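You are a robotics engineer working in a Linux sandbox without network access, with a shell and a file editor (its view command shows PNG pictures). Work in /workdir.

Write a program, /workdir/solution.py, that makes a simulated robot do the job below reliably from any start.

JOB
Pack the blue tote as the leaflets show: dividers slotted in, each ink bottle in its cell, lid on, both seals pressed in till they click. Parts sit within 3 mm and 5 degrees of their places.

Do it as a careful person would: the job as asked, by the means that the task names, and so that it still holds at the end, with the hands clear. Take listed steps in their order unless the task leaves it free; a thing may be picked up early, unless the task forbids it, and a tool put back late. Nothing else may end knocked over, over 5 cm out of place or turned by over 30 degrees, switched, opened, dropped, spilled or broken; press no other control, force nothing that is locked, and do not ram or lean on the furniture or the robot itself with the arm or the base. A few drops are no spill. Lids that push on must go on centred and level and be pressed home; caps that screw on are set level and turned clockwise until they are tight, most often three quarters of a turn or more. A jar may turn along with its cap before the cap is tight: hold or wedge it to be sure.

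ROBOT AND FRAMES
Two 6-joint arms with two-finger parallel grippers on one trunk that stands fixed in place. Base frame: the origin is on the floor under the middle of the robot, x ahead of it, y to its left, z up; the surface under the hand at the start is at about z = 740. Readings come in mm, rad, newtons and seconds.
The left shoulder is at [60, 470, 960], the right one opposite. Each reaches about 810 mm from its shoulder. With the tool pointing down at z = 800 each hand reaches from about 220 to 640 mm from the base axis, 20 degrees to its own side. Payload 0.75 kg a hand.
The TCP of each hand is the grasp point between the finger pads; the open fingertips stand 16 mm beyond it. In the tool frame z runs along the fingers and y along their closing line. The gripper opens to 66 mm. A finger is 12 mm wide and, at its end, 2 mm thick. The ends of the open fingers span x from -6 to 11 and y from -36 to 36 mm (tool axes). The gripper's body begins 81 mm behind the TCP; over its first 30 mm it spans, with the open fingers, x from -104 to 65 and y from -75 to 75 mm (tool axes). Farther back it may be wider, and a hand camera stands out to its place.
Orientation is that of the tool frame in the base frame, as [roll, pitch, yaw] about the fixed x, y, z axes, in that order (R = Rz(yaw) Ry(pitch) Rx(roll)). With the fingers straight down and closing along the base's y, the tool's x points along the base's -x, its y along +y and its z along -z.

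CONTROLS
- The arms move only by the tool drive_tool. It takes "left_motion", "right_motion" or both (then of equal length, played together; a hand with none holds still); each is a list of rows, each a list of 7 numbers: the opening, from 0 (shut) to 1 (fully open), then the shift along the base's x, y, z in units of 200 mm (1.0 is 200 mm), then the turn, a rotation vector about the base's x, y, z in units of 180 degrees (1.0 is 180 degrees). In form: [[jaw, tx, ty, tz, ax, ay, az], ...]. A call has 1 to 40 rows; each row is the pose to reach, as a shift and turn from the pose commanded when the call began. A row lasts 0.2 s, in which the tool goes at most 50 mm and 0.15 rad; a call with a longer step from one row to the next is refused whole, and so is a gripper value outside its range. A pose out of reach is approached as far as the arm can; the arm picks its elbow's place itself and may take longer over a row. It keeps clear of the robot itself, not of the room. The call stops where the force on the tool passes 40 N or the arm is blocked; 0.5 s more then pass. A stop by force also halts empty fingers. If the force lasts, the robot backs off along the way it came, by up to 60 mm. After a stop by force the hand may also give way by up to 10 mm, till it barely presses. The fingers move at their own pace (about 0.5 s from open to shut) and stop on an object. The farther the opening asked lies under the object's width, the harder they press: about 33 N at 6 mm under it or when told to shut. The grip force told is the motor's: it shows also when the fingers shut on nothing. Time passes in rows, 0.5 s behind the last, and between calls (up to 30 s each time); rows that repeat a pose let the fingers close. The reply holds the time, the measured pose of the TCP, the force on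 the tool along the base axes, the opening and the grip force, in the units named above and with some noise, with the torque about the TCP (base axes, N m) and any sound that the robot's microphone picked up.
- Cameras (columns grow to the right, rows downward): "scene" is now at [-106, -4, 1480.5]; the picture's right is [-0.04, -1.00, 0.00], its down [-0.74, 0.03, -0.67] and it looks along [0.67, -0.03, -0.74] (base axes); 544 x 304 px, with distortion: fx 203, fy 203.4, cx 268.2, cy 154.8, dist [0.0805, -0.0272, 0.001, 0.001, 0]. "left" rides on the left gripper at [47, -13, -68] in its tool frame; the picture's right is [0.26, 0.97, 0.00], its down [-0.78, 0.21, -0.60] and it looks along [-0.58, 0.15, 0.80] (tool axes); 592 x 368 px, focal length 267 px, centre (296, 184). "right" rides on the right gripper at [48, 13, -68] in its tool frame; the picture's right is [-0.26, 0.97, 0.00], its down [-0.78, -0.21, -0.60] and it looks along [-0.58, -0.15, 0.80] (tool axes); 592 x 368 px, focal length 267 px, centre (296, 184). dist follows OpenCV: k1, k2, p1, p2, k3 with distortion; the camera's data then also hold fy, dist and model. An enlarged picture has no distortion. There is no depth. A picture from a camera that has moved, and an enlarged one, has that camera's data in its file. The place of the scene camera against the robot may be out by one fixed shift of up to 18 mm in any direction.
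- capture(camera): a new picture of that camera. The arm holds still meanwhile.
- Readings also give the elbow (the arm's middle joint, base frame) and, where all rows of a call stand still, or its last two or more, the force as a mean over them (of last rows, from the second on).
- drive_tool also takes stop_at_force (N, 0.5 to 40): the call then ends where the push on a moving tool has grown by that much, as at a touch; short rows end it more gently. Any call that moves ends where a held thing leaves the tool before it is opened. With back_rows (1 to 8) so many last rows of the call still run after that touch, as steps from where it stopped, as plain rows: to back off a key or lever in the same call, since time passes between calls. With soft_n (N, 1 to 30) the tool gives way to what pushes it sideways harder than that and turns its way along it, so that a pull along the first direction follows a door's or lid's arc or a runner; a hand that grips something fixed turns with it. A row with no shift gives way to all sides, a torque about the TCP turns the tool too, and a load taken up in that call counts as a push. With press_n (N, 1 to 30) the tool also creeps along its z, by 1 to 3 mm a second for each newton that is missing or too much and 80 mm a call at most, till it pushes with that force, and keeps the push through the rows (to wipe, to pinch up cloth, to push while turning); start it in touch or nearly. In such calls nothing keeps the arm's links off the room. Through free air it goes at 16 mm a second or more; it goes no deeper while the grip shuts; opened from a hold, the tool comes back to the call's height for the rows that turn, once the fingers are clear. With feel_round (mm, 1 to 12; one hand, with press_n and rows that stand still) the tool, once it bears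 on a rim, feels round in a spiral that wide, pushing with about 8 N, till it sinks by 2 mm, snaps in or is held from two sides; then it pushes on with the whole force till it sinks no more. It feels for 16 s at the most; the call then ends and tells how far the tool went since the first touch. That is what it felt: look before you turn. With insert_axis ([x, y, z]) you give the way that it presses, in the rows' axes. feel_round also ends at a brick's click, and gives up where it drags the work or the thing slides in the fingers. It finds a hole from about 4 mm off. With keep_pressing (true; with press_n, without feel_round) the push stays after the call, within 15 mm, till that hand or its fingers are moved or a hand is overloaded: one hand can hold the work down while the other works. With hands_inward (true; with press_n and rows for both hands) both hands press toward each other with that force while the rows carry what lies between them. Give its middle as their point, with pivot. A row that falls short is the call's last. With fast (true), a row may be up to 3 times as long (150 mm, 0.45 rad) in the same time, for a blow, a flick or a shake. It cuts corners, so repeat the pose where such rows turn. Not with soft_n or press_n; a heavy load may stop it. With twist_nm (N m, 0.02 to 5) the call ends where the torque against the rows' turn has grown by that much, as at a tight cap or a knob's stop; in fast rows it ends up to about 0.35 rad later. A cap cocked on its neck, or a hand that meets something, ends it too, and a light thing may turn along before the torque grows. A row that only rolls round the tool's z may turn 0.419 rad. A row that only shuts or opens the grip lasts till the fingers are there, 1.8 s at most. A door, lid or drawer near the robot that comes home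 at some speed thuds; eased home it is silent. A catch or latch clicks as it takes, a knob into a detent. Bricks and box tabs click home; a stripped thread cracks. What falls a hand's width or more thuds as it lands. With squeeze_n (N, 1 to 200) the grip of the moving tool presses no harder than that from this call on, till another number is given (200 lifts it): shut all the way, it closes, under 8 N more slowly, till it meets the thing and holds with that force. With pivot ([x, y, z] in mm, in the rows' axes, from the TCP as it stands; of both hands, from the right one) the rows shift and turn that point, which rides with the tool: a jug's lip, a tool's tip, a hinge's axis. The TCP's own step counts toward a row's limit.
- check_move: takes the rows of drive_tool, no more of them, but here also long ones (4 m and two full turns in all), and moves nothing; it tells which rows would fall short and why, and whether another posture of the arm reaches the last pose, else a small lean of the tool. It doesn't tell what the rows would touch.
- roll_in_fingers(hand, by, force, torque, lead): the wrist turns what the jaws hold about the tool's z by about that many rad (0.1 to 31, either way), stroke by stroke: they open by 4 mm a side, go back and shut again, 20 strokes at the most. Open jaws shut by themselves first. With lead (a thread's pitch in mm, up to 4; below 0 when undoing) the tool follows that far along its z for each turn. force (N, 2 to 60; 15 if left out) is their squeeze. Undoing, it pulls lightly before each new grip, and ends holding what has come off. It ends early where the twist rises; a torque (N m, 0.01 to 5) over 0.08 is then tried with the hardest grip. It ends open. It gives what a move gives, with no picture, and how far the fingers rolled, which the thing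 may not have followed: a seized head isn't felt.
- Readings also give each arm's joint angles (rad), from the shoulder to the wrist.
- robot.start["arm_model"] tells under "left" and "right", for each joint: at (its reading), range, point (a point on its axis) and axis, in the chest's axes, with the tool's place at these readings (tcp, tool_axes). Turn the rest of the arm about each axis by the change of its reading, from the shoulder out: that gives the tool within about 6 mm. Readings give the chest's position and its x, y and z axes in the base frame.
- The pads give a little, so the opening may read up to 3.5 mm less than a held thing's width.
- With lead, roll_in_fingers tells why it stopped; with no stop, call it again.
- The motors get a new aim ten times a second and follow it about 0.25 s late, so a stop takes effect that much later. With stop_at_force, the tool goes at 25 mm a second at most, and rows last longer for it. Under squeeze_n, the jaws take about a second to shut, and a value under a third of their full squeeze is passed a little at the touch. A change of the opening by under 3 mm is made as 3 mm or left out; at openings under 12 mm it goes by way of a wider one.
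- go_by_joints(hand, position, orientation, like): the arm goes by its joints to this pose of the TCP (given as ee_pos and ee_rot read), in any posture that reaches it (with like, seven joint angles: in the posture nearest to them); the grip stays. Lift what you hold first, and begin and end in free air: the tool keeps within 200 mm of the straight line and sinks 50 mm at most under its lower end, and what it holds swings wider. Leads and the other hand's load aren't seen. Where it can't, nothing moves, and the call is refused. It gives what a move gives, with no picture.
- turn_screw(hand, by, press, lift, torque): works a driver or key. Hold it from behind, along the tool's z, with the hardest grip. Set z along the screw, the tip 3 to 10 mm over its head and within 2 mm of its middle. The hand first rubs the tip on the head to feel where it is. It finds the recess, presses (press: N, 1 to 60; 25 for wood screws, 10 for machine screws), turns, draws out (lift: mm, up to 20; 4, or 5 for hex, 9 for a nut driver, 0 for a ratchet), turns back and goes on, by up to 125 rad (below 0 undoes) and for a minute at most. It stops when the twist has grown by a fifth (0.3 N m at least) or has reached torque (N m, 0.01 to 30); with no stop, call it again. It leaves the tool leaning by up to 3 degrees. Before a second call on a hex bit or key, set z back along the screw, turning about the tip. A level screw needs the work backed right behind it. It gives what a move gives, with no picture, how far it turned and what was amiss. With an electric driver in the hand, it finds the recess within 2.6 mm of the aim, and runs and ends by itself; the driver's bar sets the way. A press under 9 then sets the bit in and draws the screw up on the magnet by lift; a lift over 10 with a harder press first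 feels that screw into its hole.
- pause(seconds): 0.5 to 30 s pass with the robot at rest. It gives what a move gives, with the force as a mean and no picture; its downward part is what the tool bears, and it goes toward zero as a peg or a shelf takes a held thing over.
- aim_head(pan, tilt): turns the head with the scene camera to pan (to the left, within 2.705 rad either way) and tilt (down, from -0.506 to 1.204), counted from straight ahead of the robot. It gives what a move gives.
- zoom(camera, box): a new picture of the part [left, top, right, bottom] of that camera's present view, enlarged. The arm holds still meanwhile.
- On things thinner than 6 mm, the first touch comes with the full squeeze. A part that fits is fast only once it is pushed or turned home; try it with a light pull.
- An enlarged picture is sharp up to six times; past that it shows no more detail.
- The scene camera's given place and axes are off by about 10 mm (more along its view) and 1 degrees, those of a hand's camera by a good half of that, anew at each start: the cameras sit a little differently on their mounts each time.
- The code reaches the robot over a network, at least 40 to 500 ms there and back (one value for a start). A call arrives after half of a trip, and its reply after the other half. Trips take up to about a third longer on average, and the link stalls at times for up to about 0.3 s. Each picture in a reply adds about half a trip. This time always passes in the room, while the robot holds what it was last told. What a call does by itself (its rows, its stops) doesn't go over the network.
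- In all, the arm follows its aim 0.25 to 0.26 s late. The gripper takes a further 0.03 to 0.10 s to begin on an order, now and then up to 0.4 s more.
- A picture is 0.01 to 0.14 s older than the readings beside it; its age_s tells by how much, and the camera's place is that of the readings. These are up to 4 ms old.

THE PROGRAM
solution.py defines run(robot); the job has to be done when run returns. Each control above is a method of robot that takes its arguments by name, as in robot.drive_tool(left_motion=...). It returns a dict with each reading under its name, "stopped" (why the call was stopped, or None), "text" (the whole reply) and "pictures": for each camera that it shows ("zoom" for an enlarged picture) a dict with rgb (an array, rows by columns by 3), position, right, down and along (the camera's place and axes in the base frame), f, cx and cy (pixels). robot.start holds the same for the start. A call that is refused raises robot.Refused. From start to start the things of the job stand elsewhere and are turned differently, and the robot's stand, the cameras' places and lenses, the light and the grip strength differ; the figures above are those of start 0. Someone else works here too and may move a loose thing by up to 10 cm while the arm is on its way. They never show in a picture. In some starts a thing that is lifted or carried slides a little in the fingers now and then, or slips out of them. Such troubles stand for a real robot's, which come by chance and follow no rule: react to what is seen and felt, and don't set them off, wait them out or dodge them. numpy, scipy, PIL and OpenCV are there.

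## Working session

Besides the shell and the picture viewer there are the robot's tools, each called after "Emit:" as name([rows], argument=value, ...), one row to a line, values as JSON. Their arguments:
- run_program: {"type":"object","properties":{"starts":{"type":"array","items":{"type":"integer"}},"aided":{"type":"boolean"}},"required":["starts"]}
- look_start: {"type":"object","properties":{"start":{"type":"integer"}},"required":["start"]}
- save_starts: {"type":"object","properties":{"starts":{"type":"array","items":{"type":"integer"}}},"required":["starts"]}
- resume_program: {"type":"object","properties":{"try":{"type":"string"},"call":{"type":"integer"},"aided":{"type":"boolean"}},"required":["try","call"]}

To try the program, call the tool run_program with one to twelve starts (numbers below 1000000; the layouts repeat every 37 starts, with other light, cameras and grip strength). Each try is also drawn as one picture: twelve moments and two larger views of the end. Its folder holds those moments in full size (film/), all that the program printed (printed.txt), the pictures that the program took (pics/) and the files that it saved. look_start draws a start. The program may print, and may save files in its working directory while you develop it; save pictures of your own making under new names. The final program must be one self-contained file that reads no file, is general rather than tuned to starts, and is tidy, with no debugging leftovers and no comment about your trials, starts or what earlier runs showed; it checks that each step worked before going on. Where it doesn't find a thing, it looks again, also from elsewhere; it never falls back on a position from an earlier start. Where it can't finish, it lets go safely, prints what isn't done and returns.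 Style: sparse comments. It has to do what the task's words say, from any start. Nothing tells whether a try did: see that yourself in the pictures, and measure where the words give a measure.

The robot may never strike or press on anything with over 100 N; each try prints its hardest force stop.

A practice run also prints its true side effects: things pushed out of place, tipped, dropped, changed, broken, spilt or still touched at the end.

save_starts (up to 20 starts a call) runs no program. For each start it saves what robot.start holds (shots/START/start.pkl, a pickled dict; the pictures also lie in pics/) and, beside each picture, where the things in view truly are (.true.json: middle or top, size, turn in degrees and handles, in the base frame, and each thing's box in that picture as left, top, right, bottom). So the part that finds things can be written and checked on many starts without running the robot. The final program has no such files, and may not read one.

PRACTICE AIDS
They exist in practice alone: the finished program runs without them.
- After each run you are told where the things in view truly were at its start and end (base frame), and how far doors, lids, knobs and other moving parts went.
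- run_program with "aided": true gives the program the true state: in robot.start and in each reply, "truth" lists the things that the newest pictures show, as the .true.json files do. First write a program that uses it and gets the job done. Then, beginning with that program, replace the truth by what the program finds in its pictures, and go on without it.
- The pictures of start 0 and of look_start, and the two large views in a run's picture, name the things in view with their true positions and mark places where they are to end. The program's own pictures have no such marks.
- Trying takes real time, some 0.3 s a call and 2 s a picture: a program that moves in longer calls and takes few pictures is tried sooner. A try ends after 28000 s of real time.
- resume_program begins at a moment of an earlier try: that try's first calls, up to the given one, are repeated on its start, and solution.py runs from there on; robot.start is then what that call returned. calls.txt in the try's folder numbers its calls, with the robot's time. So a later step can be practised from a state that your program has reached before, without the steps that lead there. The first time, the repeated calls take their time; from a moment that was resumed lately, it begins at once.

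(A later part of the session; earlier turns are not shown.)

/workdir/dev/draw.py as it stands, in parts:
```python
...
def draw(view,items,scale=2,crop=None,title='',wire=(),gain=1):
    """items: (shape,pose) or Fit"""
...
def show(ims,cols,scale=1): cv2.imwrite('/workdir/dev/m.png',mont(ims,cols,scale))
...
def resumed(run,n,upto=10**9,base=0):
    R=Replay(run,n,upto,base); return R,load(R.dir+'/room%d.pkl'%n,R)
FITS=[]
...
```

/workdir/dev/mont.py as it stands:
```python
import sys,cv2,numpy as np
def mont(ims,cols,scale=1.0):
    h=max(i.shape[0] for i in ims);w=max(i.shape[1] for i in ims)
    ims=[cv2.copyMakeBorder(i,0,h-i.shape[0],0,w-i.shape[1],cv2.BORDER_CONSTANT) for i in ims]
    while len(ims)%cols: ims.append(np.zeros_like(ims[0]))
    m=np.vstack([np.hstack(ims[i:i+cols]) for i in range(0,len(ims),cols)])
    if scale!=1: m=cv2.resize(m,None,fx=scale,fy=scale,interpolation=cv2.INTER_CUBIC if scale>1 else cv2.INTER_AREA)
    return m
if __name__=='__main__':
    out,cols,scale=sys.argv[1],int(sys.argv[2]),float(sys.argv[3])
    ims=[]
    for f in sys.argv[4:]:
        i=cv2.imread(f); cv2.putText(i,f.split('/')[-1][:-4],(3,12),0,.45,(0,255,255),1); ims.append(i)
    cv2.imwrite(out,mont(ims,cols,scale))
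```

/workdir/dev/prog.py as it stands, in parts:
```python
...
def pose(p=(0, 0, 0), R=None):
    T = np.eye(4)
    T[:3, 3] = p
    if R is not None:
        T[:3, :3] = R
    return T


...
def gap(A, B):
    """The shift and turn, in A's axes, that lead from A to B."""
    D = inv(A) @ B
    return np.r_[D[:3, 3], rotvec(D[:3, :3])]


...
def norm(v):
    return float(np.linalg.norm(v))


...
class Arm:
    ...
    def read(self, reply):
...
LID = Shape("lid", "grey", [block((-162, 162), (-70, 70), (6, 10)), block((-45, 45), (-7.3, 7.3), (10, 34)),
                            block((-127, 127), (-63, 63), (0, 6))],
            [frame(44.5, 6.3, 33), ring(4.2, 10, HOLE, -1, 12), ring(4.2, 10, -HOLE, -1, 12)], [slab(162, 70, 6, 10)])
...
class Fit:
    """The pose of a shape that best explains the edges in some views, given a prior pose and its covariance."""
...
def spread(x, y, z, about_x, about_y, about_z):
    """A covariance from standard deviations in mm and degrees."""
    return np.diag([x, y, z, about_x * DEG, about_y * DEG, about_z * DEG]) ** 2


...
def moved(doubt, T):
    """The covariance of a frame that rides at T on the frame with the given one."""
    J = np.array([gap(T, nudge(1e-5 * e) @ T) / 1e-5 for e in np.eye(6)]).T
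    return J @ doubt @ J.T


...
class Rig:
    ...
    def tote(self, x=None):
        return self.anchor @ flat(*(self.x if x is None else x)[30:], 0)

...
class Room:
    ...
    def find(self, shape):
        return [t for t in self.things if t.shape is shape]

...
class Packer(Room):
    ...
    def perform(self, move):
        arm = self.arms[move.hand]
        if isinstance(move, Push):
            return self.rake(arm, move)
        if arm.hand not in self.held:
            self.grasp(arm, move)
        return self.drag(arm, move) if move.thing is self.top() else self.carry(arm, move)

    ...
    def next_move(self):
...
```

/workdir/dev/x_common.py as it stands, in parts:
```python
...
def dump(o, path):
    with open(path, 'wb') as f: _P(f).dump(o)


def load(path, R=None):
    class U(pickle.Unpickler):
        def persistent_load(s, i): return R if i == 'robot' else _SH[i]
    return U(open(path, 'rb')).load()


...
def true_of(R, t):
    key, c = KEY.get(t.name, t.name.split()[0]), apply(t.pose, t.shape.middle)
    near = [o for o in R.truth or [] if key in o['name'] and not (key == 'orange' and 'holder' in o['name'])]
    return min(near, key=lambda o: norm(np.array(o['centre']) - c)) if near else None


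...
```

View /workdir/runs/038_start404/film.png

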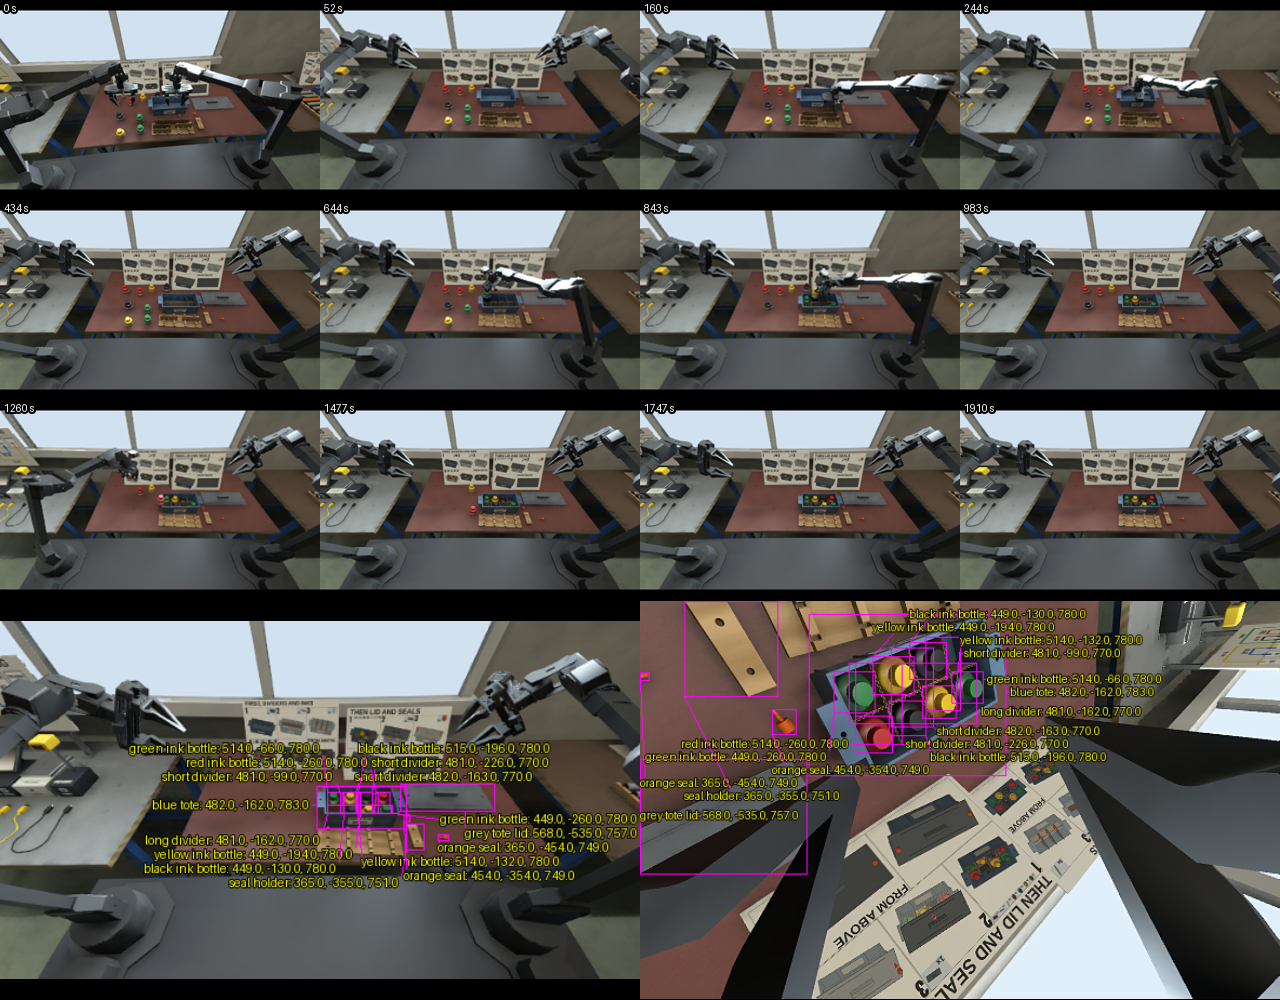

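```bash
cd /workdir && sed -n 430,452p runs/038_start404/log.txt | cut -c1-200; python - <<'EOF'
import pickle,numpy as np
log=[l for l in pickle.load(open('/workdir/runs/038_start404/rec.pkl','rb')) if not isinstance(l[2],str)]
for i in range(712,760):
    n,k,r=log[i][:3]
    tr=[(o['centre'],o.get('tilt')) for o in r.get('truth') or [] if 'red' in o['name']]
    print(i+1,n,k.get('camera',''),len(k.get('right_motion',k.get('left_motion',[]))),r.get('time_s'),r.get('right_ee_pos'),r.get('right_gripper_width'),r.get('heard'),tr)
EOF
```

```text
   bring h6 miss[ 0.4  0.  -0.5] F[-4.2  5.1 -0.1] true[202.8  67.6  40. ] tilt0
   bring h-1 miss[ 0.8 -1.3  3.2] F[-0.2 -1.1  0.4] true[200.8  66.6  37. ] tilt1
   grip 49.9 
   withdraw 
   TRUE red bottle [ 6.  -1.  -0.3] tilt 0 yaw -38.0 tote [482.0, -162.0, 783.0] -90.0
CHECKPOINT 695 t 1196.9
   fit266 tote s n[338] s1.00 d[-0.  -0.1 -0.1 -0.  -0.   0. ] sd[0.2 0.5 0.5 0.1 0.1 0.1]
   fit267 tote l n[338] s1.00 d[-0.5  1.1 -0.4 -0.  -0.1 -0. ] sd[0.7 0.3 0.5 0.2 0.1 0.1]
   fit268 tote r n[335] s1.00 d[-1.2  4.8 -4.3  0.4  0.6  0.2] sd[0.3 0.2 0.5 0.2 0.1 0.1]
MOVE right red bottle [411.  38.]->[ 508. -260.] place 10 cost 0.4 tilt 24,23 cpu 1 lacking []
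   fit269 red bo r n[110] s0.85 d[-0.3 -3.1  2.1  0.  -0.1 -0. ] sd[0.1 0.1 0.2 0.1 0.1 3. ]
   fit270 red bo r n[68] s0.92 d[-0.2  0.2  0.8 -0.   0.   0. ] sd[0.1 0.2 0.2 0.1 0.1 2. ]
   grip 38.9 
   grip 28.8 
   withdraw true[199.8  67.6  38. ] tilt0
  STOP 719 stopped in row 19 (right hand): the held thing left the tool; the commanded pose is now the measured one
TROUBLE the arm was stopped
   grip 49.9 
   withdraw 
   withdraw 
CHECKPOINT 725 t 1245.2
   fit271 tote s n[295] s0.87 d[-0.  -0.1 -0.  -0.  -0.   0. ] sd[0.3 0.6 0.6 0.1 0.2 0.1]
   fit272 tote l n[316] s0.93 d[-0.9  1.7  0.2  0.   0.  -0. ] sd[0.7 0.3 0.5 0.2 0.1 0.1]
713 drive_tool  4 1219.7 [406.0, 50.2, 827.0] 38.9 None [([625.0, 158.0, 776.0], 0), ([416.0, 39.0, 776.0], 0)]
714 drive_tool  4 1221.2 [407.3, 51.6, 829.0] 38.9 None [([625.0, 158.0, 776.0], 0), ([416.0, 39.0, 776.0], 0)]
715 drive_tool  7 1223.3 [407.3, 50.7, 817.7] 38.9 None [([625.0, 158.0, 776.0], 0), ([416.0, 39.0, 776.0], 0)]
716 drive_tool  4 1224.8 [405.6, 50.8, 816.9] 38.9 None [([625.0, 158.0, 776.0], 0), ([416.0, 39.0, 776.0], 0)]
717 drive_tool  4 1226.5 [405.7, 50.7, 816.9] 28.8 None [([625.0, 158.0, 776.0], 0), ([416.0, 39.0, 776.0], 0)]
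718 drive_tool  6 1228.4 [406.0, 49.9, 818.5] 28.8 None [([625.0, 158.0, 776.0], 0), ([415.0, 38.0, 778.0], 0)]
719 drive_tool  40 1233.5 [459.8, -40.5, 922.4] 0.0 None [([625.0, 158.0, 776.0], 0), ([446.0, -18.0, 862.0], 0)]
720 drive_tool  4 1235.2 [459.9, -40.8, 922.3] 49.9 None [([625.0, 158.0, 776.0], 0), ([446.0, -18.0, 862.0], 0)]
721 drive_tool  5 1236.9 [462.3, -39.0, 934.1] 49.9 None [([625.0, 158.0, 776.0], 0), ([446.0, -18.0, 862.0], 0)]
722 drive_tool  5 1238.6 [464.8, -36.6, 944.0] 49.9 None [([625.0, 158.0, 776.0], 0), ([446.0, -18.0, 862.0], 0)]
723 go_by_joints  0 1239.6 [464.3, -36.2, 944.3] 49.9 None [([625.0, 158.0, 776.0], 0), ([446.0, -18.0, 862.0], 0)]
724 drive_tool  17 1243.7 [408.1, -372.8, 1123.5] 49.9 None [([625.0, 158.0, 776.0], 0), ([446.0, -18.0, 862.0], 0)]
725 drive_tool  3 1245.2 [408.1, -372.5, 1123.8] 65.8 None [([625.0, 158.0, 776.0], 0), ([446.0, -18.0, 862.0], 0)]
726 zoom scene 0 None None None None [([625.0, 158.0, 776.0], 0), ([446.0, -18.0, 862.0], 0)]
727 zoom scene 0 None None None None [([625.0, 158.0, 776.0], 0), ([446.0, -18.0, 862.0], 0)]
728 zoom scene 0 None None None None [([625.0, 158.0, 776.0], 0), ([446.0, -18.0, 862.0], 0)]
729 zoom scene 0 None None None None [([625.0, 158.0, 776.0], 0), ([446.0, -18.0, 862.0], 0)]
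730 zoom scene 0 None None None None [([625.0, 158.0, 776.0], 0), ([446.0, -18.0, 862.0], 0)]
731 zoom left 0 None None None None [([625.0, 158.0, 776.0], 0), ([446.0, -18.0, 862.0], 0)]
732 zoom right 0 None None None None [([625.0, 158.0, 776.0], 0), ([446.0, -18.0, 862.0], 0)]
733 zoom scene 0 None None None None [([625.0, 158.0, 776.0], 0), ([446.0, -18.0, 862.0], 0)]
734 zoom scene 0 None None None None [([625.0, 158.0, 776.0], 0), ([446.0, -18.0, 862.0], 0)]
735 zoom scene 0 None None None None [([625.0, 158.0, 776.0], 0), ([446.0, -18.0, 862.0], 0)]
736 drive_tool  19 1257.2 [407.8, -373.0, 1124.5] 65.8 None [([625.0, 158.0, 776.0], 0), ([446.0, -18.0, 862.0], 0)]
737 capture left 0 None None None None [([625.0, 158.0, 776.0], 0), ([446.0, -18.0, 862.0], 0)]
738 zoom left 0 None None None None [([625.0, 158.0, 776.0], 0), ([446.0, -18.0, 862.0], 0)]
739 zoom left 0 None None None None [([625.0, 158.0, 776.0], 0), ([446.0, -18.0, 862.0], 0)]
740 zoom left 0 None None None None [([625.0, 158.0, 776.0], 0), ([446.0, -18.0, 862.0], 0)]
741 zoom left 0 None None None None [([625.0, 158.0, 776.0], 0), ([446.0, -18.0, 862.0], 0)]
742 drive_tool  16 1268.9 [407.7, -373.0, 1124.8] 65.8 None [([625.0, 158.0, 776.0], 0), ([446.0, -18.0, 862.0], 0)]
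743 drive_tool  13 1272.5 [507.4, -227.1, 1008.9] 65.8 None [([625.0, 158.0, 776.0], 0), ([446.0, -18.0, 862.0], 0)]
744 capture right 0 None None None None [([625.0, 158.0, 776.0], 0), ([446.0, -18.0, 862.0], 0)]
745 drive_tool  12 1276.1 [410.3, -373.7, 1124.1] 65.8 None [([625.0, 158.0, 776.0], 0), ([446.0, -18.0, 862.0], 0)]
746 drive_tool  18 1280.7 [410.2, -373.7, 1124.2] 65.8 None [([625.0, 158.0, 776.0], 0), ([446.0, -18.0, 862.0], 0)]
747 capture left 0 None None None None [([625.0, 158.0, 776.0], 0), ([446.0, -18.0, 862.0], 0)]
748 drive_tool  17 1285.2 [410.1, -373.7, 1124.3] 65.8 None [([625.0, 158.0, 776.0], 0), ([446.0, -18.0, 862.0], 0)]
749 drive_tool  14 1288.9 [403.9, -393.5, 1081.1] 65.8 None [([625.0, 158.0, 776.0], 0), ([446.0, -18.0, 862.0], 0)]
750 capture right 0 None None None None [([625.0, 158.0, 776.0], 0), ([446.0, -18.0, 862.0], 0)]
751 drive_tool  12 1292.4 [408.6, -372.2, 1122.5] 65.8 None [([625.0, 158.0, 776.0], 0), ([446.0, -18.0, 862.0], 0)]
752 drive_tool  26 1298.5 [408.5, -372.2, 1122.9] 65.8 None [([625.0, 158.0, 776.0], 0), ([446.0, -18.0, 862.0], 0)]
753 capture left 0 None None None None [([625.0, 158.0, 776.0], 0), ([446.0, -18.0, 862.0], 0)]
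754 zoom left 0 None None None None [([625.0, 158.0, 776.0], 0), ([446.0, -18.0, 862.0], 0)]
755 zoom left 0 None None None None [([625.0, 158.0, 776.0], 0), ([446.0, -18.0, 862.0], 0)]
756 zoom left 0 None None None None [([625.0, 158.0, 776.0], 0), ([446.0, -18.0, 862.0], 0)]
757 zoom left 0 None None None None [([625.0, 158.0, 776.0], 0), ([446.0, -18.0, 862.0], 0)]
758 drive_tool  26 1307.7 [408.2, -372.3, 1123.0] 65.8 None [([625.0, 158.0, 776.0], 0), ([446.0, -18.0, 862.0], 0)]
759 drive_tool  18 1312.2 [477.8, -269.7, 1068.8] 65.8 None [([625.0, 158.0, 776.0], 0), ([446.0, -18.0, 862.0], 0)]
760 capture right 0 None None None None [([625.0, 158.0, 776.0], 0), ([446.0, -18.0, 862.0], 0)]
```

```bash
cd /workdir && cat > /tmp/slips.py <<'EOF'
import glob,pickle,collections,re,numpy as np,sys
for f in sorted(glob.glob('runs/0[234]*/rec.pkl')):
    try: log=pickle.load(open(f,'rb'))
    except Exception as e: continue
    log=[l for l in log if not isinstance(l[2],str)]
    for i,l in enumerate(log):
        r=l[2]
        if 'left the tool' in str(r.get('stopped')):
            h='left' if 'left_motion' in l[1] else 'right'
            j=i
            while not (h+'_motion' in log[j][1] and log[j][1][h+'_motion'][0][0]>0.01): j-=1
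            g=log[j+1][2]
            p0=np.array(g[h+'_ee_pos']); p1=np.array(r[h+'_ee_pos'])
            tr=g.get('truth') or []
            b=[o for o in tr if 'ink' in o['name']]
            out=''
            if b:
                o=min(b,key=lambda o:np.linalg.norm(np.array(o['centre'][:2])-p0[:2])); 
                others=[np.array(x['centre']) for x in b if x['name']==o['name'] and x is not o]
                for k in (i,i+6,i+12):
                    if k<len(log):
                        c=[x for x in log[k][2].get('truth') or [] if x['name']==o['name'] and all(np.linalg.norm(np.array(x['centre'])-q)>3 for q in others)]
                        out+=' '+str([(list(map(int,x['centre'])),x['tilt']) for x in c])
                t=[x for x in tr if 'blue' in x['name']]
                out=o['name'][:3]+out+' tote '+str(t and t[0]['centre'][:2])
            print(f[5:17],i+1,h[0],'dt %.1f'%(r['time_s']-g['time_s']),'from',p0.round(),'by',(p1-p0).round(),out)
EOF
python /tmp/slips.py
```

```text
026_start75/ 617 l dt 4.9 from [337. 238. 813.] by [ 10.  -2. 107.] yel [([360, 245, 776], 0)] [([360, 245, 776], 0)] [([360, 245, 776], 0)] tote [535.0, 112.0]
028_start149 807 r dt 5.0 from [ 430. -186.  813.] by [-1. -0. 95.] gre [([414, -171, 776], 0)] [([414, -171, 776], 0)] [([414, -171, 776], 0)] tote [526.0, -2.0]
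035_start215 363 l dt 6.0 from [454. 185. 815.] by [  2. 124.  95.] red [([405, 159, 766], 90)] [([403, 152, 766], 90)] [([403, 152, 766], 90)] tote [560.0, -137.0]
035_start215 773 l dt 4.5 from [374. 166. 773.] by [-2.  5. 94.] red [([379, 165, 766], 90)] [([379, 165, 766], 90)] [([379, 165, 766], 90)] tote [507.0, 23.0]
036_start377 468 l dt 3.9 from [456. 486. 813.] by [ 4.  2. 81.] yel [([460, 488, 776], 0)] [([460, 488, 776], 0)] [([460, 488, 776], 0)] tote [526.0, 72.0]
036_start389 1089 l dt 718.1 from [327. 300. 820.] by [ 208. -195.  164.] bla [([523, -3, 801], 61)] tote [493.0, 42.0]
037_start393 627 l dt 5.0 from [598. 345. 815.] by [-4. -8. 95.] yel [([607, 369, 776], 0)] [([607, 369, 776], 0)] [([607, 369, 776], 0)] tote [478.0, 95.0]
037_start393 753 l dt 4.8 from [455. 404. 814.] by [  3.  -2. 104.] gre [([446, 394, 776], 0)] [([446, 394, 776], 0)] [([446, 394, 776], 0)] tote [478.0, 95.0]
037_start403 672 l dt 2.8 from [464.  11. 821.] by [-0. -1. 51.] yel [([463, 10, 780], 0)] [([463, 10, 780], 0)] [([463, 10, 780], 0)] tote [500.0, 41.0]
038_start404 719 r dt 7.0 from [406.  51. 817.] by [ 54. -91. 106.] red [([446, -18, 862], 0)] [([446, -18, 862], 0)] [([446, -18, 862], 0)] tote [482.0, -162.0]
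038_start404 941 r dt 4.5 from [390.  54. 818.] by [ 2. -4. 91.] yel [([413, 32, 776], 0)] [([413, 32, 776], 0)] [([413, 32, 776], 0)] tote [482.0, -162.0]
038_start407 546 l dt 4.0 from [373.  85. 812.] by [ 2. -1. 75.] red [([371, 98, 776], 0)] [([371, 98, 776], 0)] [([371, 98, 776], 0)] tote [493.0, 74.0]
038_start411 1019 r dt 5.8 from [ 472. -172.  818.] by [ 0.  1. 99.] yel [([473, -179, 780], 0)] [([473, -179, 780], 0)] [([473, -179, 780], 0)] tote [501.0, -142.0]
```

```bash
cd /workdir && awk '/CHECKPOINT 889/,/CHECKPOINT 1014/' runs/038_start407/log.txt | cut -c1-170 | sed 's/  */ /g'
```

```text
CHECKPOINT 889 t 1331.1
 fit267 tote s n[338] s1.00 d[-0. 0. -0. 0. 0. 0.] sd[0.2 0.5 0.5 0.1 0.2 0.1]
 fit268 tote l n[338] s1.00 d[-0.3 -0.6 1.3 0. 0.4 0. ] sd[0.4 0.3 0.5 0.2 0.1 0.1]
 fit269 tote r n[338] s1.00 d[ 1.1 1.4 0.4 0.2 -0.2 -0. ] sd[0.6 0.3 0.5 0.2 0.1 0.1]
 fit270 green s+l+r n[47, 59, 42] s0.95 d[-1. -0. 0.3 -0.1 0. -0. ] sd[0.1 0.1 0.1 0.2 0.2 0.2]
 fit271 green s+l+r n[46, 59, 42] s0.95 d[-1. -0.1 0.4 -0.4 0. 0. ] sd[0.1 0.1 0.1 0.3 0.3 1. ]
 fit272 green s+l+r n[59, 62, 57] s0.93 d[-0.2 -0.4 0.4 -0. 0. 0. ] sd[0.1 0.1 0.1 0.2 0.2 0.2]
 fit273 green s+l+r n[61, 63, 58] s0.95 d[-0.3 -0.4 0.6 -0. 0.3 0. ] sd[0.1 0.1 0.1 0.3 0.3 1. ]
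 fit274 yellow s+l+r n[46, 63, 60] s0.97 d[ 0.1 0.6 0.5 0. 0. -0. ] sd[0.1 0.1 0.1 0.2 0.2 0.2]
 fit275 yellow s+l+r n[46, 63, 60] s0.97 d[0.1 0.6 0.7 0.2 0.2 0. ] sd[0.1 0.1 0.1 0.3 0.3 1. ]
 fit276 yellow s+l+r n[68, 65, 64] s0.97 d[-0.4 -0.3 0.5 0. -0. 0. ] sd[0.1 0.1 0.1 0.2 0.2 0.2]
 fit277 yellow s+l+r n[68, 65, 64] s0.97 d[-0.3 -0.3 0.6 0. -0. 0. ] sd[0.1 0.1 0.1 0.3 0.3 1. ]
 fit278 red bo s+l+r n[65, 61, 44] s0.91 d[-0.1 -0. 0.5 0. -0.1 0. ] sd[0.1 0.1 0.1 0.2 0.2 0.2]
 fit279 red bo s+l+r n[69, 62, 45] s0.95 d[-0.1 0. 0.6 -0. -0.4 0. ] sd[0.1 0.1 0.1 0.3 0.3 1. ]
 fit280 black s+l+r n[55, 52, 54] s0.81 d[ 0.1 1. 0.4 0.1 -0.1 0. ] sd[0.1 0.1 0.1 0.2 0.2 0.2]
 fit281 black s+l+r n[52, 54, 54] s0.80 d[ 0.3 1.3 0.5 1.1 -0.5 0. ] sd[0.1 0.1 0.1 0.4 0.3 1. ]
 fit282 black s+l+r n[43, 58, 56] s0.91 d[ 0.6 0.3 0.2 -0. 0.1 0. ] sd[0.1 0.1 0.1 0.2 0.2 0.2]
 fit283 black s+l+r n[43, 53, 58] s0.89 d[ 0.5 0.2 0.3 -0.5 0.5 0. ] sd[0.1 0.1 0.1 0.3 0.3 1. ]
 fit284 red bo s+l+r n[43, 54, 56] s0.93 d[ 0.1 -0.4 0.4 0.1 0. 0. ] sd[0.1 0.1 0.1 0.2 0.2 0.2]
 fit285 red bo s+l+r n[42, 55, 56] s0.93 d[ 0.1 -0.4 0.5 0.3 0.1 0. ] sd[0.1 0.1 0.1 0.3 0.3 1. ]
MOVE right lid [ 521. -549.]->[490. 79.] place 12 cost 3.6 tilt 45,45 cpu 5 lacking []
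 fit286 lid r n[147] s1.00 d[-2. -4.7 -0.4 -0. 0.1 -0.1] sd[1.3 0.2 0.2 0.1 0.1 0.1]
 fit287 lid r n[66] s1.00 d[ 0.5 0.1 -0.2 0. -0.2 0.1] sd[0.8 0.3 0.1 0.1 0.1 0.2]
 grip 34.6 true[-96.9 33.2 40. ] tilt0
 grip 13.3 
 withdraw true[-627. -17.6 28. ] tilt0
 fit288 tote r n[0] s0.00 d[-0. 0. 0. 0. 0. 0.] sd
 fit289 tote s n[55] s0.98 d[ 0.4 0.9 -0.1 -0. 0. -0. ] sd[0.5 0.3 0.3 0. 0. 0.1]
 fit290 tote l n[0] s0.00 d[-0. 0. 0. 0. 0. 0.] sd
 fit291 lid s+l n[133, 149] s0.84 d[ 1.4 -0.7 2.5 -1.8 0. 0.2] sd[0.1 0.1 0.2 0.1 0.1 0.1]
 fit292 lid s+l n[132, 149] s0.84 d[ 1.4 -0.8 2.5 -1.8 0. 0.2] sd[0.1 0.1 0.2 0.1 0.1 0.1]
 bring h12 miss[ 0.4 -0.1 -0.9] F[ 8.3 7.2 -3.7] true[ -0. -2. 106.] tilt2
 fit293 tote r n[0] s0.00 d[-0. 0. 0. 0. 0. 0.] sd
 fit294 tote s n[54] s1.00 d[-0. 0.9 -0. -0. 0. 0. ] sd[1.2 0.3 0.3 0. 0. 0.1]
 fit295 tote l n[0] s0.00 d[-0. 0. 0. 0. 0. 0.] sd
 fit296 lid s+l n[129, 146] s0.82 d[-0.1 -0.5 -0.3 -0.4 -0. 0.1] sd[0.1 0.1 0.2 0.1 0.1 0.1]
 fit297 lid s+l n[128, 147] s0.82 d[-0.1 -0.5 -0.3 -0.4 -0. 0.1] sd[0.1 0.1 0.2 0.1 0.1 0.1]
 bring h12 miss[ 1.2 -0. -0.5] F[-0.4 -0.3 -4.1] true[ -1. -3. 106.] tilt2
 bring h0 miss[ 1.6 -0.2 5.2] F[-13.2 -11.2 -0.5] true[ -0. -4. 100.] tilt2
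 fit298 tote r n[0] s0.00 d[-0. 0. 0. 0. 0. 0.] sd
 fit299 tote s n[0] s0.00 d[-0. 0. 0. 0. 0. 0.] sd
 fit300 tote l n[0] s0.00 d[-0. 0. 0. 0. 0. 0.] sd
 fit301 lid s+l n[138, 147] s0.85 d[-0. -0.2 -0.1 0.4 -0.1 -0.1] sd[0.1 0.1 0.2 0.1 0.1 0.1]
 fit302 lid s+l n[138, 147] s0.85 d[-0. -0.2 -0.1 0.4 -0.1 -0.1] sd[0.1 0.1 0.2 0.1 0.1 0.1]
 bring h14 miss[-0.4 -1.2 -6. ] F[-5.4 -5.7 -2.5] true[ -2. -1. 103.] tilt1
 fit303 tote r n[0] s0.00 d[-0. 0. 0. 0. 0. 0.] sd
 fit304 tote s n[0] s0.00 d[-0. 0. 0. 0. 0. 0.] sd
 fit305 tote l n[0] s0.00 d[-0. 0. 0. 0. 0. 0.] sd
 fit306 lid s+l n[141, 149] s0.87 d[ 0.2 -0.3 -0.4 0.1 -0.1 0.1] sd[0.1 0.1 0.2 0.1 0.1 0.1]
 fit307 lid s+l n[139, 150] s0.86 d[ 0.2 -0.3 -0.4 0.1 -0.1 0.1] sd[0.1 0.1 0.2 0.1 0.1 0.1]
 bring h12 miss[-0.1 0.5 0.7] F[ 1.4 1.8 -2. ] true[ -0. -3. 108.] tilt1
 fit308 tote r n[0] s0.00 d[-0. 0. 0. 0. 0. 0.] sd
 fit309 tote s n[56] s1.00 d[ 0.2 0.8 -0.1 -0. 0. -0. ] sd[0.4 0.3 0.3 0. 0. 0.1]
 fit310 tote l n[0] s0.00 d[-0. 0. 0. 0. 0. 0.] sd
 fit311 lid s+l n[128, 147] s0.82 d[-0.2 0.1 0.6 -0.4 -0. -0.1] sd[0.1 0.1 0.2 0.1 0.1 0.1]
 fit312 lid s+l n[128, 147] s0.82 d[-0.2 0.1 0.6 -0.4 -0.1 -0.1] sd[0.1 0.1 0.2 0.1 0.1 0.1]
 bring h12 miss[ 0.1 -0.5 -2.1] F[12.1 9.7 -3.7] true[ -1. -4. 105.] tilt2
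 bring h0 miss[1.8 0.4 5.2] F[-2.4 -2.8 0.3] true[ -0. -6. 100.] tilt3
 fit313 tote r n[0] s0.00 d[-0. 0. 0. 0. 0. 0.] sd
 fit314 tote s n[0] s0.00 d[-0. 0. 0. 0. 0. 0.] sd
 fit315 tote l n[0] s0.00 d[-0. 0. 0. 0. 0. 0.] sd
 fit316 lid s+l n[121, 142] s0.79 d[-0.5 -0.2 2.1 -0.8 -0.2 -0.2] sd[0.1 0.1 0.2 0.1 0.1 0.1]
 fit317 lid s+l n[123, 143] s0.80 d[-0.5 -0.2 2.1 -0.7 -0.2 -0.2] sd[0.1 0.1 0.2 0.1 0.1 0.1]
 bring h14 miss[ 0.3 -0.4 -5.7] F[ 5.5 5. -5.2] true[ -1. -4. 102.] tilt3
 fit318 tote r n[0] s0.00 d[-0. 0. 0. 0. 0. 0.] sd
 fit319 tote s n[0] s0.00 d[-0. 0. 0. 0. 0. 0.] sd
 fit320 tote l n[0] s0.00 d[-0. 0. 0. 0. 0. 0.] sd
 fit321 lid s+l n[123, 143] s0.80 d[ 0. 0. -0.2 -0.2 -0.1 -0. ] sd[0.1 0.1 0.2 0.1 0.1 0.1]
 fit322 lid s+l n[125, 143] s0.80 d[ 0. 0. -0.2 -0.2 -0.1 -0.1] sd[0.1 0.1 0.2 0.1 0.1 0.1]
 bring h12 miss[ 0.5 0.2 -0.5] F[ 5.9 6.3 -4.1] true[ -0. -1. 105.] tilt3
 fit323 tote r n[0] s0.00 d[-0. 0. 0. 0. 0. 0.] sd
 fit324 tote s n[0] s0.00 d[-0. 0. 0. 0. 0. 0.] sd
 fit325 tote l n[0] s0.00 d[-0. 0. 0. 0. 0. 0.] sd
 fit326 lid s+l n[126, 142] s0.80 d[ 0.1 -0.2 -0.3 -0.1 0. 0.1] sd[0.1 0.1 0.2 0.1 0.1 0.1]
 fit327 lid s+l n[127, 142] s0.81 d[ 0.1 -0.2 -0.3 -0.1 0. 0.1] sd[0.1 0.1 0.2 0.1 0.1 0.1]
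 bring h12 miss[ 0.1 -0.1 0.3] F[-12.2 -11.4 -1.4] true[ -1. -1. 106.] tilt3
 bring h0 miss[1.3 0.7 6.9] F[-9.9 -9.9 1.1] true[ -0. -3. 100.] tilt3
 fit328 tote r n[0] s0.00 d[-0. 0. 0. 0. 0. 0.] sd
 fit329 tote s n[0] s0.00 d[-0. 0. 0. 0. 0. 0.] sd
 fit330 tote l n[0] s0.00 d[-0. 0. 0. 0. 0. 0.] sd
 fit331 lid s+l n[137, 151] s0.87 d[ 0.1 0.5 -1.8 0.7 -0.6 0.1] sd[0.1 0.1 0.2 0.1 0.1 0.1]
 fit332 lid s+l n[135, 151] s0.86 d[ 0.1 0.5 -1.9 0.7 -0.6 0.1] sd[0.1 0.1 0.2 0.1 0.1 0.1]
 bring h14 miss[-0.4 -0.7 -5.3] F[-5.7 -3.8 -3.8] true[ -1. 0. 104.] tilt2
TROUBLE the lid does not go in
 withdraw true[ -2. -2. 112.] tilt2
CHECKPOINT 977 t 1444.3
 fit333 tote s n[338] s1.00 d[ 0. -0. -0. 0. 0. -0.] sd[0.2 0.5 0.5 0.1 0.2 0.1]
 fit334 tote l n[338] s1.00 d[ 0.3 2.2 0.3 0.2 0.3 -0.1] sd[0.4 0.2 0.5 0.2 0.1 0.1]
 fit335 green s+l n[47, 59] s0.95 d[-0.9 0.1 0.4 -0. 0. -0. ] sd[0.1 0.1 0.2 0.2 0.2 0.2]
 fit336 green s+l n[47, 57] s0.93 d[-0.9 0. 0.6 -0.3 0.4 0. ] sd[0.2 0.1 0.2 0.3 0.4 1. ]
 fit337 green s+l n[59, 60] s0.91 d[-0.2 -0.6 0.3 -0. 0. 0. ] sd[0.1 0.1 0.2 0.2 0.2 0.2]
 fit338 green s+l n[58, 60] s0.90 d[-0.3 -0.6 0.5 -0.2 0.1 0. ] sd[0.1 0.2 0.2 0.4 0.3 1. ]
 fit339 yellow s+l n[46, 66] s0.99 d[ 0.2 0.5 0.6 0.1 0. -0. ] sd[0.1 0.1 0.2 0.2 0.2 0.2]
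 fit340 yellow s+l n[48, 65] s0.99 d[0.1 0.6 0.8 0.4 0.2 0. ] sd[0.1 0.1 0.2 0.4 0.3 1. ]
 fit341 yellow s+l n[68, 70] s0.98 d[-0.4 -0.3 0.5 0. 0. -0. ] sd[0.1 0.1 0.2 0.2 0.2 0.2]
 fit342 yellow s+l n[68, 69] s0.97 d[-0.4 -0.3 0.7 0.1 0.4 0. ] sd[0.2 0.1 0.2 0.3 0.4 1. ]
 fit343 red bo s+l n[65, 63] s0.91 d[-0.2 0. 0.5 0. -0. 0. ] sd[0.1 0.1 0.2 0.2 0.2 0.2]
 fit344 red bo s+l n[70, 63] s0.95 d[-0.1 0.2 0.8 -0. 0. 0. ] sd[0.1 0.2 0.2 0.4 0.3 1. ]
 fit345 black s+l n[44, 61] s0.77 d[-0.3 1.4 0.1 -0. -0. 0. ] sd[0.1 0.1 0.2 0.2 0.2 0.2]
 fit346 black s+l n[48, 58] s0.78 d[-0.1 1.4 0.2 -0.1 -0.7 0. ] sd[0.2 0.1 0.2 0.4 0.4 1. ]
 fit347 black s+l n[42, 54] s0.85 d[ 0.6 0.3 0.1 -0.1 0.1 0. ] sd[0.1 0.1 0.2 0.2 0.2 0.2]
 fit348 black s+l n[41, 44] s0.75 d[ 0.5 0.2 0.3 -0.9 0.8 0. ] sd[0.2 0.1 0.2 0.4 0.4 1. ]
 fit349 red bo s+l n[42, 55] s0.92 d[ 0.2 -0.4 0.3 0.1 0.1 0. ] sd[0.1 0.1 0.2 0.2 0.2 0.2]
 fit350 red bo s+l n[44, 56] s0.93 d[ 0.1 -0.3 0.5 0.4 0.6 0. ] sd[0.2 0.1 0.2 0.3 0.3 1. ]
MOVE right lid [ 368. -286.]->[490. 79.] place 12 cost 2.4 tilt 51,45 cpu 4 lacking []
 withdraw true[-372.7 120.9 402. ] tilt66
 fit351 tote r n[0] s0.00 d[-0. 0. 0. -0. -0. 0.] sd
 fit352 tote s n[56] s1.00 d[ 0.1 0.8 -0.1 -0. 0. 0. ] sd[0.4 0.3 0.3 0. 0. 0.1]
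 fit353 tote l n[0] s0.00 d[-0. 0. 0. -0. -0. 0.] sd
 fit354 lid s+l n[177, 152] s0.99 d[ 0.6 2.8 -1. 1.7 0.5 0.2] sd[0.1 0.1 0.2 0.1 0.1 0.1]
 fit355 lid s+l n[158, 147] s0.92 d[0.3 2.6 1.3 0.2 0.2 0. ] sd[0.1 0.1 0.2 0.1 0.1 0.1]
 bring h12 miss[-0.4 -0.2 0.4] F[-1.3 -1.7 -1.8] true[ 0. 1. 109.] tilt1
 fit356 tote r n[0] s0.00 d[-0. 0. 0. -0. -0. 0.] sd
 fit357 tote s n[55] s1.00 d[ 0.6 0.9 -0. -0. 0. 0. ] sd[0.5 0.3 0.3 0. 0. 0.1]
 fit358 tote l n[0] s0.00 d[-0. 0. 0. -0. -0. 0.] sd
 fit359 lid s+l n[180, 152] s0.99 d[ 0.5 0.1 0.2 0. -0.2 -0.1] sd[0.1 0.1 0.2 0.1 0.1 0.1]
 fit360 lid s+l n[180, 152] s0.99 d[ 0.5 0.1 0.2 0. -0.2 -0.1] sd[0.1 0.1 0.2 0.1 0.1 0.1]
 bring h12 miss[-0.7 0.1 0.4] F[-11.5 -10.9 -1.8] true[ 1. 2. 109.] tilt0
 bring h0 miss[0.7 0.1 2. ] F[ 5.3 4.5 -0.9] true[ 1. -0. 98.] tilt1
 fit361 tote r n[0] s0.00 d[-0. 0. 0. -0. -0. 0.] sd
 fit362 tote s n[0] s0.00 d[-0. 0. 0. -0. -0. 0.] sd
 fit363 tote l n[0] s0.00 d[-0. 0. 0. -0. -0. 0.] sd
 fit364 lid s+l n[126, 86] s0.97 d[-0.8 0. -0.8 0.2 0. 0. ] sd[0.1 0.2 0.2 0.1 0.1 0.1]
 fit365 lid s+l n[165, 149] s0.94 d[-0.6 0. 1. -1.1 -0. -0. ] sd[0.1 0.1 0.2 0.1 0.1 0.1]
 push 5 [ 0.6 -0. -0.2] [-7.2 -6.6 0.9] [([493.0, 74.0, 837.0], 0)]
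 push 10 [ 0.4 -0.6 -0.3] [-12.8 -11.6 4.6] [([492.0, 73.0, 837.0], 0)]
 push 15 [ 0.4 -0.9 -0.5] [ 7.2 5.8 10.9] [([492.0, 73.0, 837.0], 0)]
 push 20 [ 0.4 -0.9 -0.4] [-9.8 -8.3 11.7] [([492.0, 73.0, 837.0], 0)]
 grip 34.4 true[-1. 0. 97.] tilt0
 withdraw true[-1. 0. 97.] tilt0
 TRUE lid [-1. -0. 0.] tilt 0 yaw 0.0 tote [493.0, 74.0, 783.0] -91.0
CHECKPOINT 1014 t 1496.5
```

```bash
cd /workdir && cat > /tmp/t2.py <<'EOF'
exec(open('/workdir/dev/draw.py').read())
R,room=resumed('038_start407',889); FITS.clear()
try:
    m=room.next_move(); print('move',m.thing.name)
    room.perform(m)
except End as e: print('End',e)
except Trouble as e: print('Trouble',e)
L=[f for f in FITS if f.shape is LID and len(f.views)>1]
print(len(L))
grip=room.held['right'][1]
for f in L[:8:2]:
    print('orig',f.matched,round(f.share,2),gap(f.prior,f.pose)*[1,1,1,57,57,57])
    for a in (0.5,1,1.5,2.5):
        doubt=spread(6,.4,6,.6,8,.6)+spread(2,2,2,a,a,a)
        g=Fit(LID,f.prior,moved(doubt,inv(grip)),f.views,f.but)
        print('  ',a,g.matched,round(g.share,2),gap(f.prior,g.pose)*[1,1,1,57,57,57])
f=L[0]
show([draw(v,[f],1.5) for v in f.views],2)
EOF
python /tmp/t2.py
```

```text
move lid
Trouble the lid does not go in
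18
orig [133, 149] 0.84 [ 1.35 -1.28  2.52 -1.78  0.04  0.16]
   0.5 [132, 149] 0.84 [ 1.35 -1.29  2.56 -1.77  0.03  0.16]
   1 [131, 149] 0.83 [ 1.36 -1.29  2.47 -1.84  0.05  0.16]
   1.5 [133, 149] 0.84 [ 1.36 -1.29  2.42 -1.88  0.06  0.16]
   2.5 [132, 149] 0.84 [ 1.35 -1.29  2.41 -1.9   0.06  0.16]
orig [129, 146] 0.82 [-0.04 -0.57 -0.3  -0.38 -0.04  0.06]
   0.5 [133, 147] 0.84 [-0.04 -0.56 -0.39 -0.41  0.01  0.06]
   1 [129, 147] 0.82 [-0.04 -0.56 -0.35 -0.4  -0.02  0.06]
   1.5 [128, 148] 0.82 [-0.04 -0.57 -0.33 -0.4  -0.03  0.06]
   2.5 [129, 148] 0.83 [-0.04 -0.56 -0.37 -0.42 -0.02  0.06]
orig [138, 147] 0.85 [ 0.02 -0.12 -0.11  0.39 -0.13 -0.05]
   0.5 [138, 147] 0.85 [ 0.02 -0.12 -0.1   0.39 -0.13 -0.05]
   1 [138, 147] 0.85 [ 0.02 -0.12 -0.08  0.42 -0.13 -0.05]
   1.5 [139, 148] 0.86 [ 0.02 -0.12 -0.07  0.43 -0.13 -0.05]
   2.5 [139, 148] 0.86 [ 0.02 -0.12 -0.07  0.43 -0.13 -0.05]
orig [141, 149] 0.87 [ 0.22 -0.23 -0.35  0.13 -0.07  0.1 ]
   0.5 [138, 150] 0.86 [ 0.23 -0.22 -0.38  0.12 -0.07  0.1 ]
   1 [143, 149] 0.87 [ 0.23 -0.22 -0.34  0.15 -0.07  0.1 ]
   1.5 [145, 149] 0.88 [ 0.22 -0.22 -0.35  0.14 -0.07  0.1 ]
   2.5 [139, 150] 0.86 [ 0.23 -0.22 -0.36  0.15 -0.07  0.1 ]
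```

View /workdir/dev/m.png

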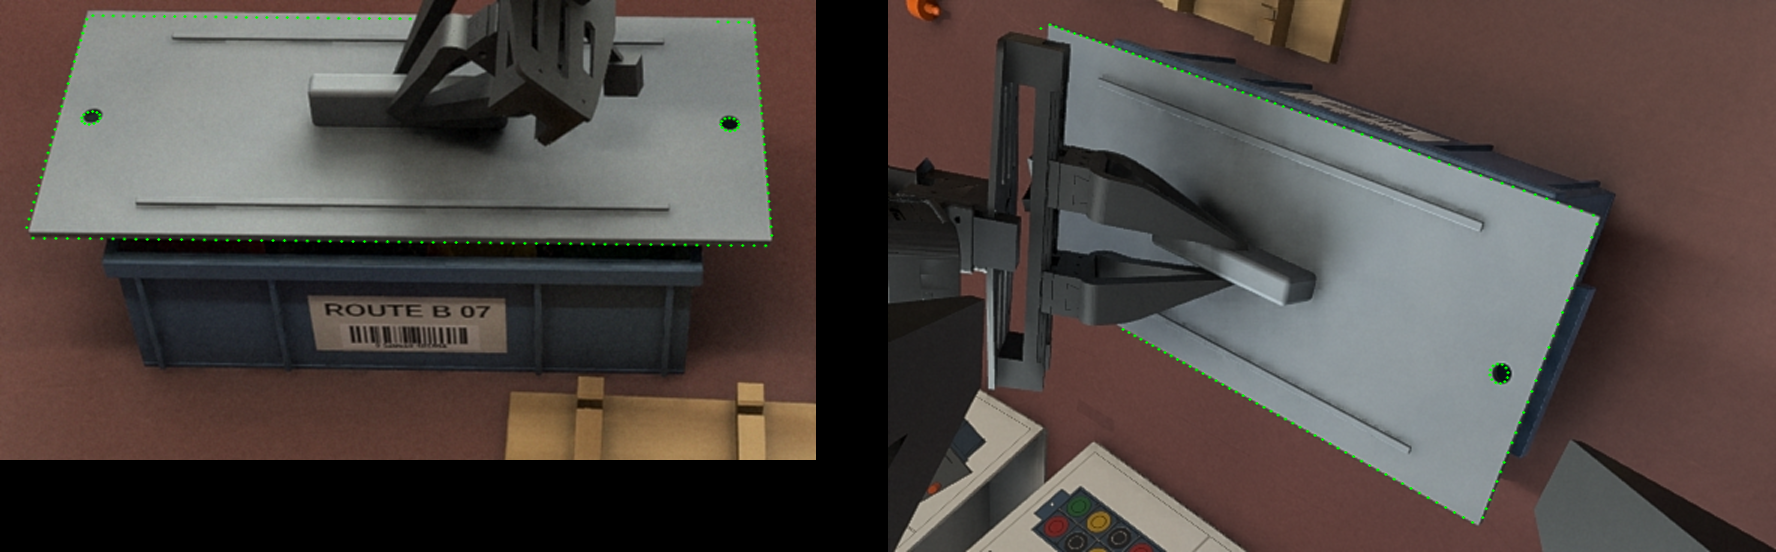

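```bash
cd /workdir && cat > /tmp/collect_lid.py <<'EOF'
exec(open('/workdir/dev/draw.py').read())
import re
out=[]
_i=Fit.__init__
cur={}
def rec(s,shape,prior,doubt,views,but=None):
    _i(s,shape,prior,doubt,views,but)
    if shape is LID and cur:
        R,room=cur['R'],cur['room']
        o,t=true_of(R,room.find(LID)[0]),true_of(R,room.tote)
        vs=[]
        for v in views:
            if id(v) not in cur['v']:
                w=copy.copy(v); w.maps={}; w.rgb=v.rgb.astype(np.uint8); w.bodies=[(('lid' if a is but else a if isinstance(a,str) else a.name),b,c.copy()) for a,b,c in v.bodies]; w.vague=['lid'] if v.vague else []
                cur['v'][id(v)]=(v,w)
            vs.append(cur['v'][id(v)][1])
        out.append(dict(run=cur['run'],n=R.i,prior=prior.copy(),doubt=doubt,views=vs,pose=s.pose,share=s.share,tote=room.tote.pose.copy(),o=o,t=t,held=bool(room.held)))
Fit.__init__=rec
for d in sorted(glob.glob('/workdir/runs/038_*')):
    L=open(d+'/log.txt').read().split('\n'); cps=[]
    for l in L:
        if l.startswith('CHECKPOINT'): c=int(l.split()[1])
        if l.startswith('MOVE') and ' lid ' in l: cps.append(c)
    for c in cps:
        run=d.split('/')[-1]; R,room=resumed(run,c); cur.clear()
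        try:
            m=room.next_move(); cur.update(R=R,room=room,run=run,v={}); room.perform(m)
        except (End,Trouble) as e: print(run,c,repr(e))
        FITS.clear(); cur.clear()
    print(d[-3:],len(out),flush=True)
dump(out,'/tmp/lidfits.pkl')
EOF
timeout 570 python /tmp/collect_lid.py 2>&1 | tail -20 | tr '\n' ';'
```

```text
399 14;403 22;404 22;038_start407 889 Trouble('the lid does not go in');407 48;408 56;411 64;414 72;416 80;418 88;420 96;422 104;424 112;
```

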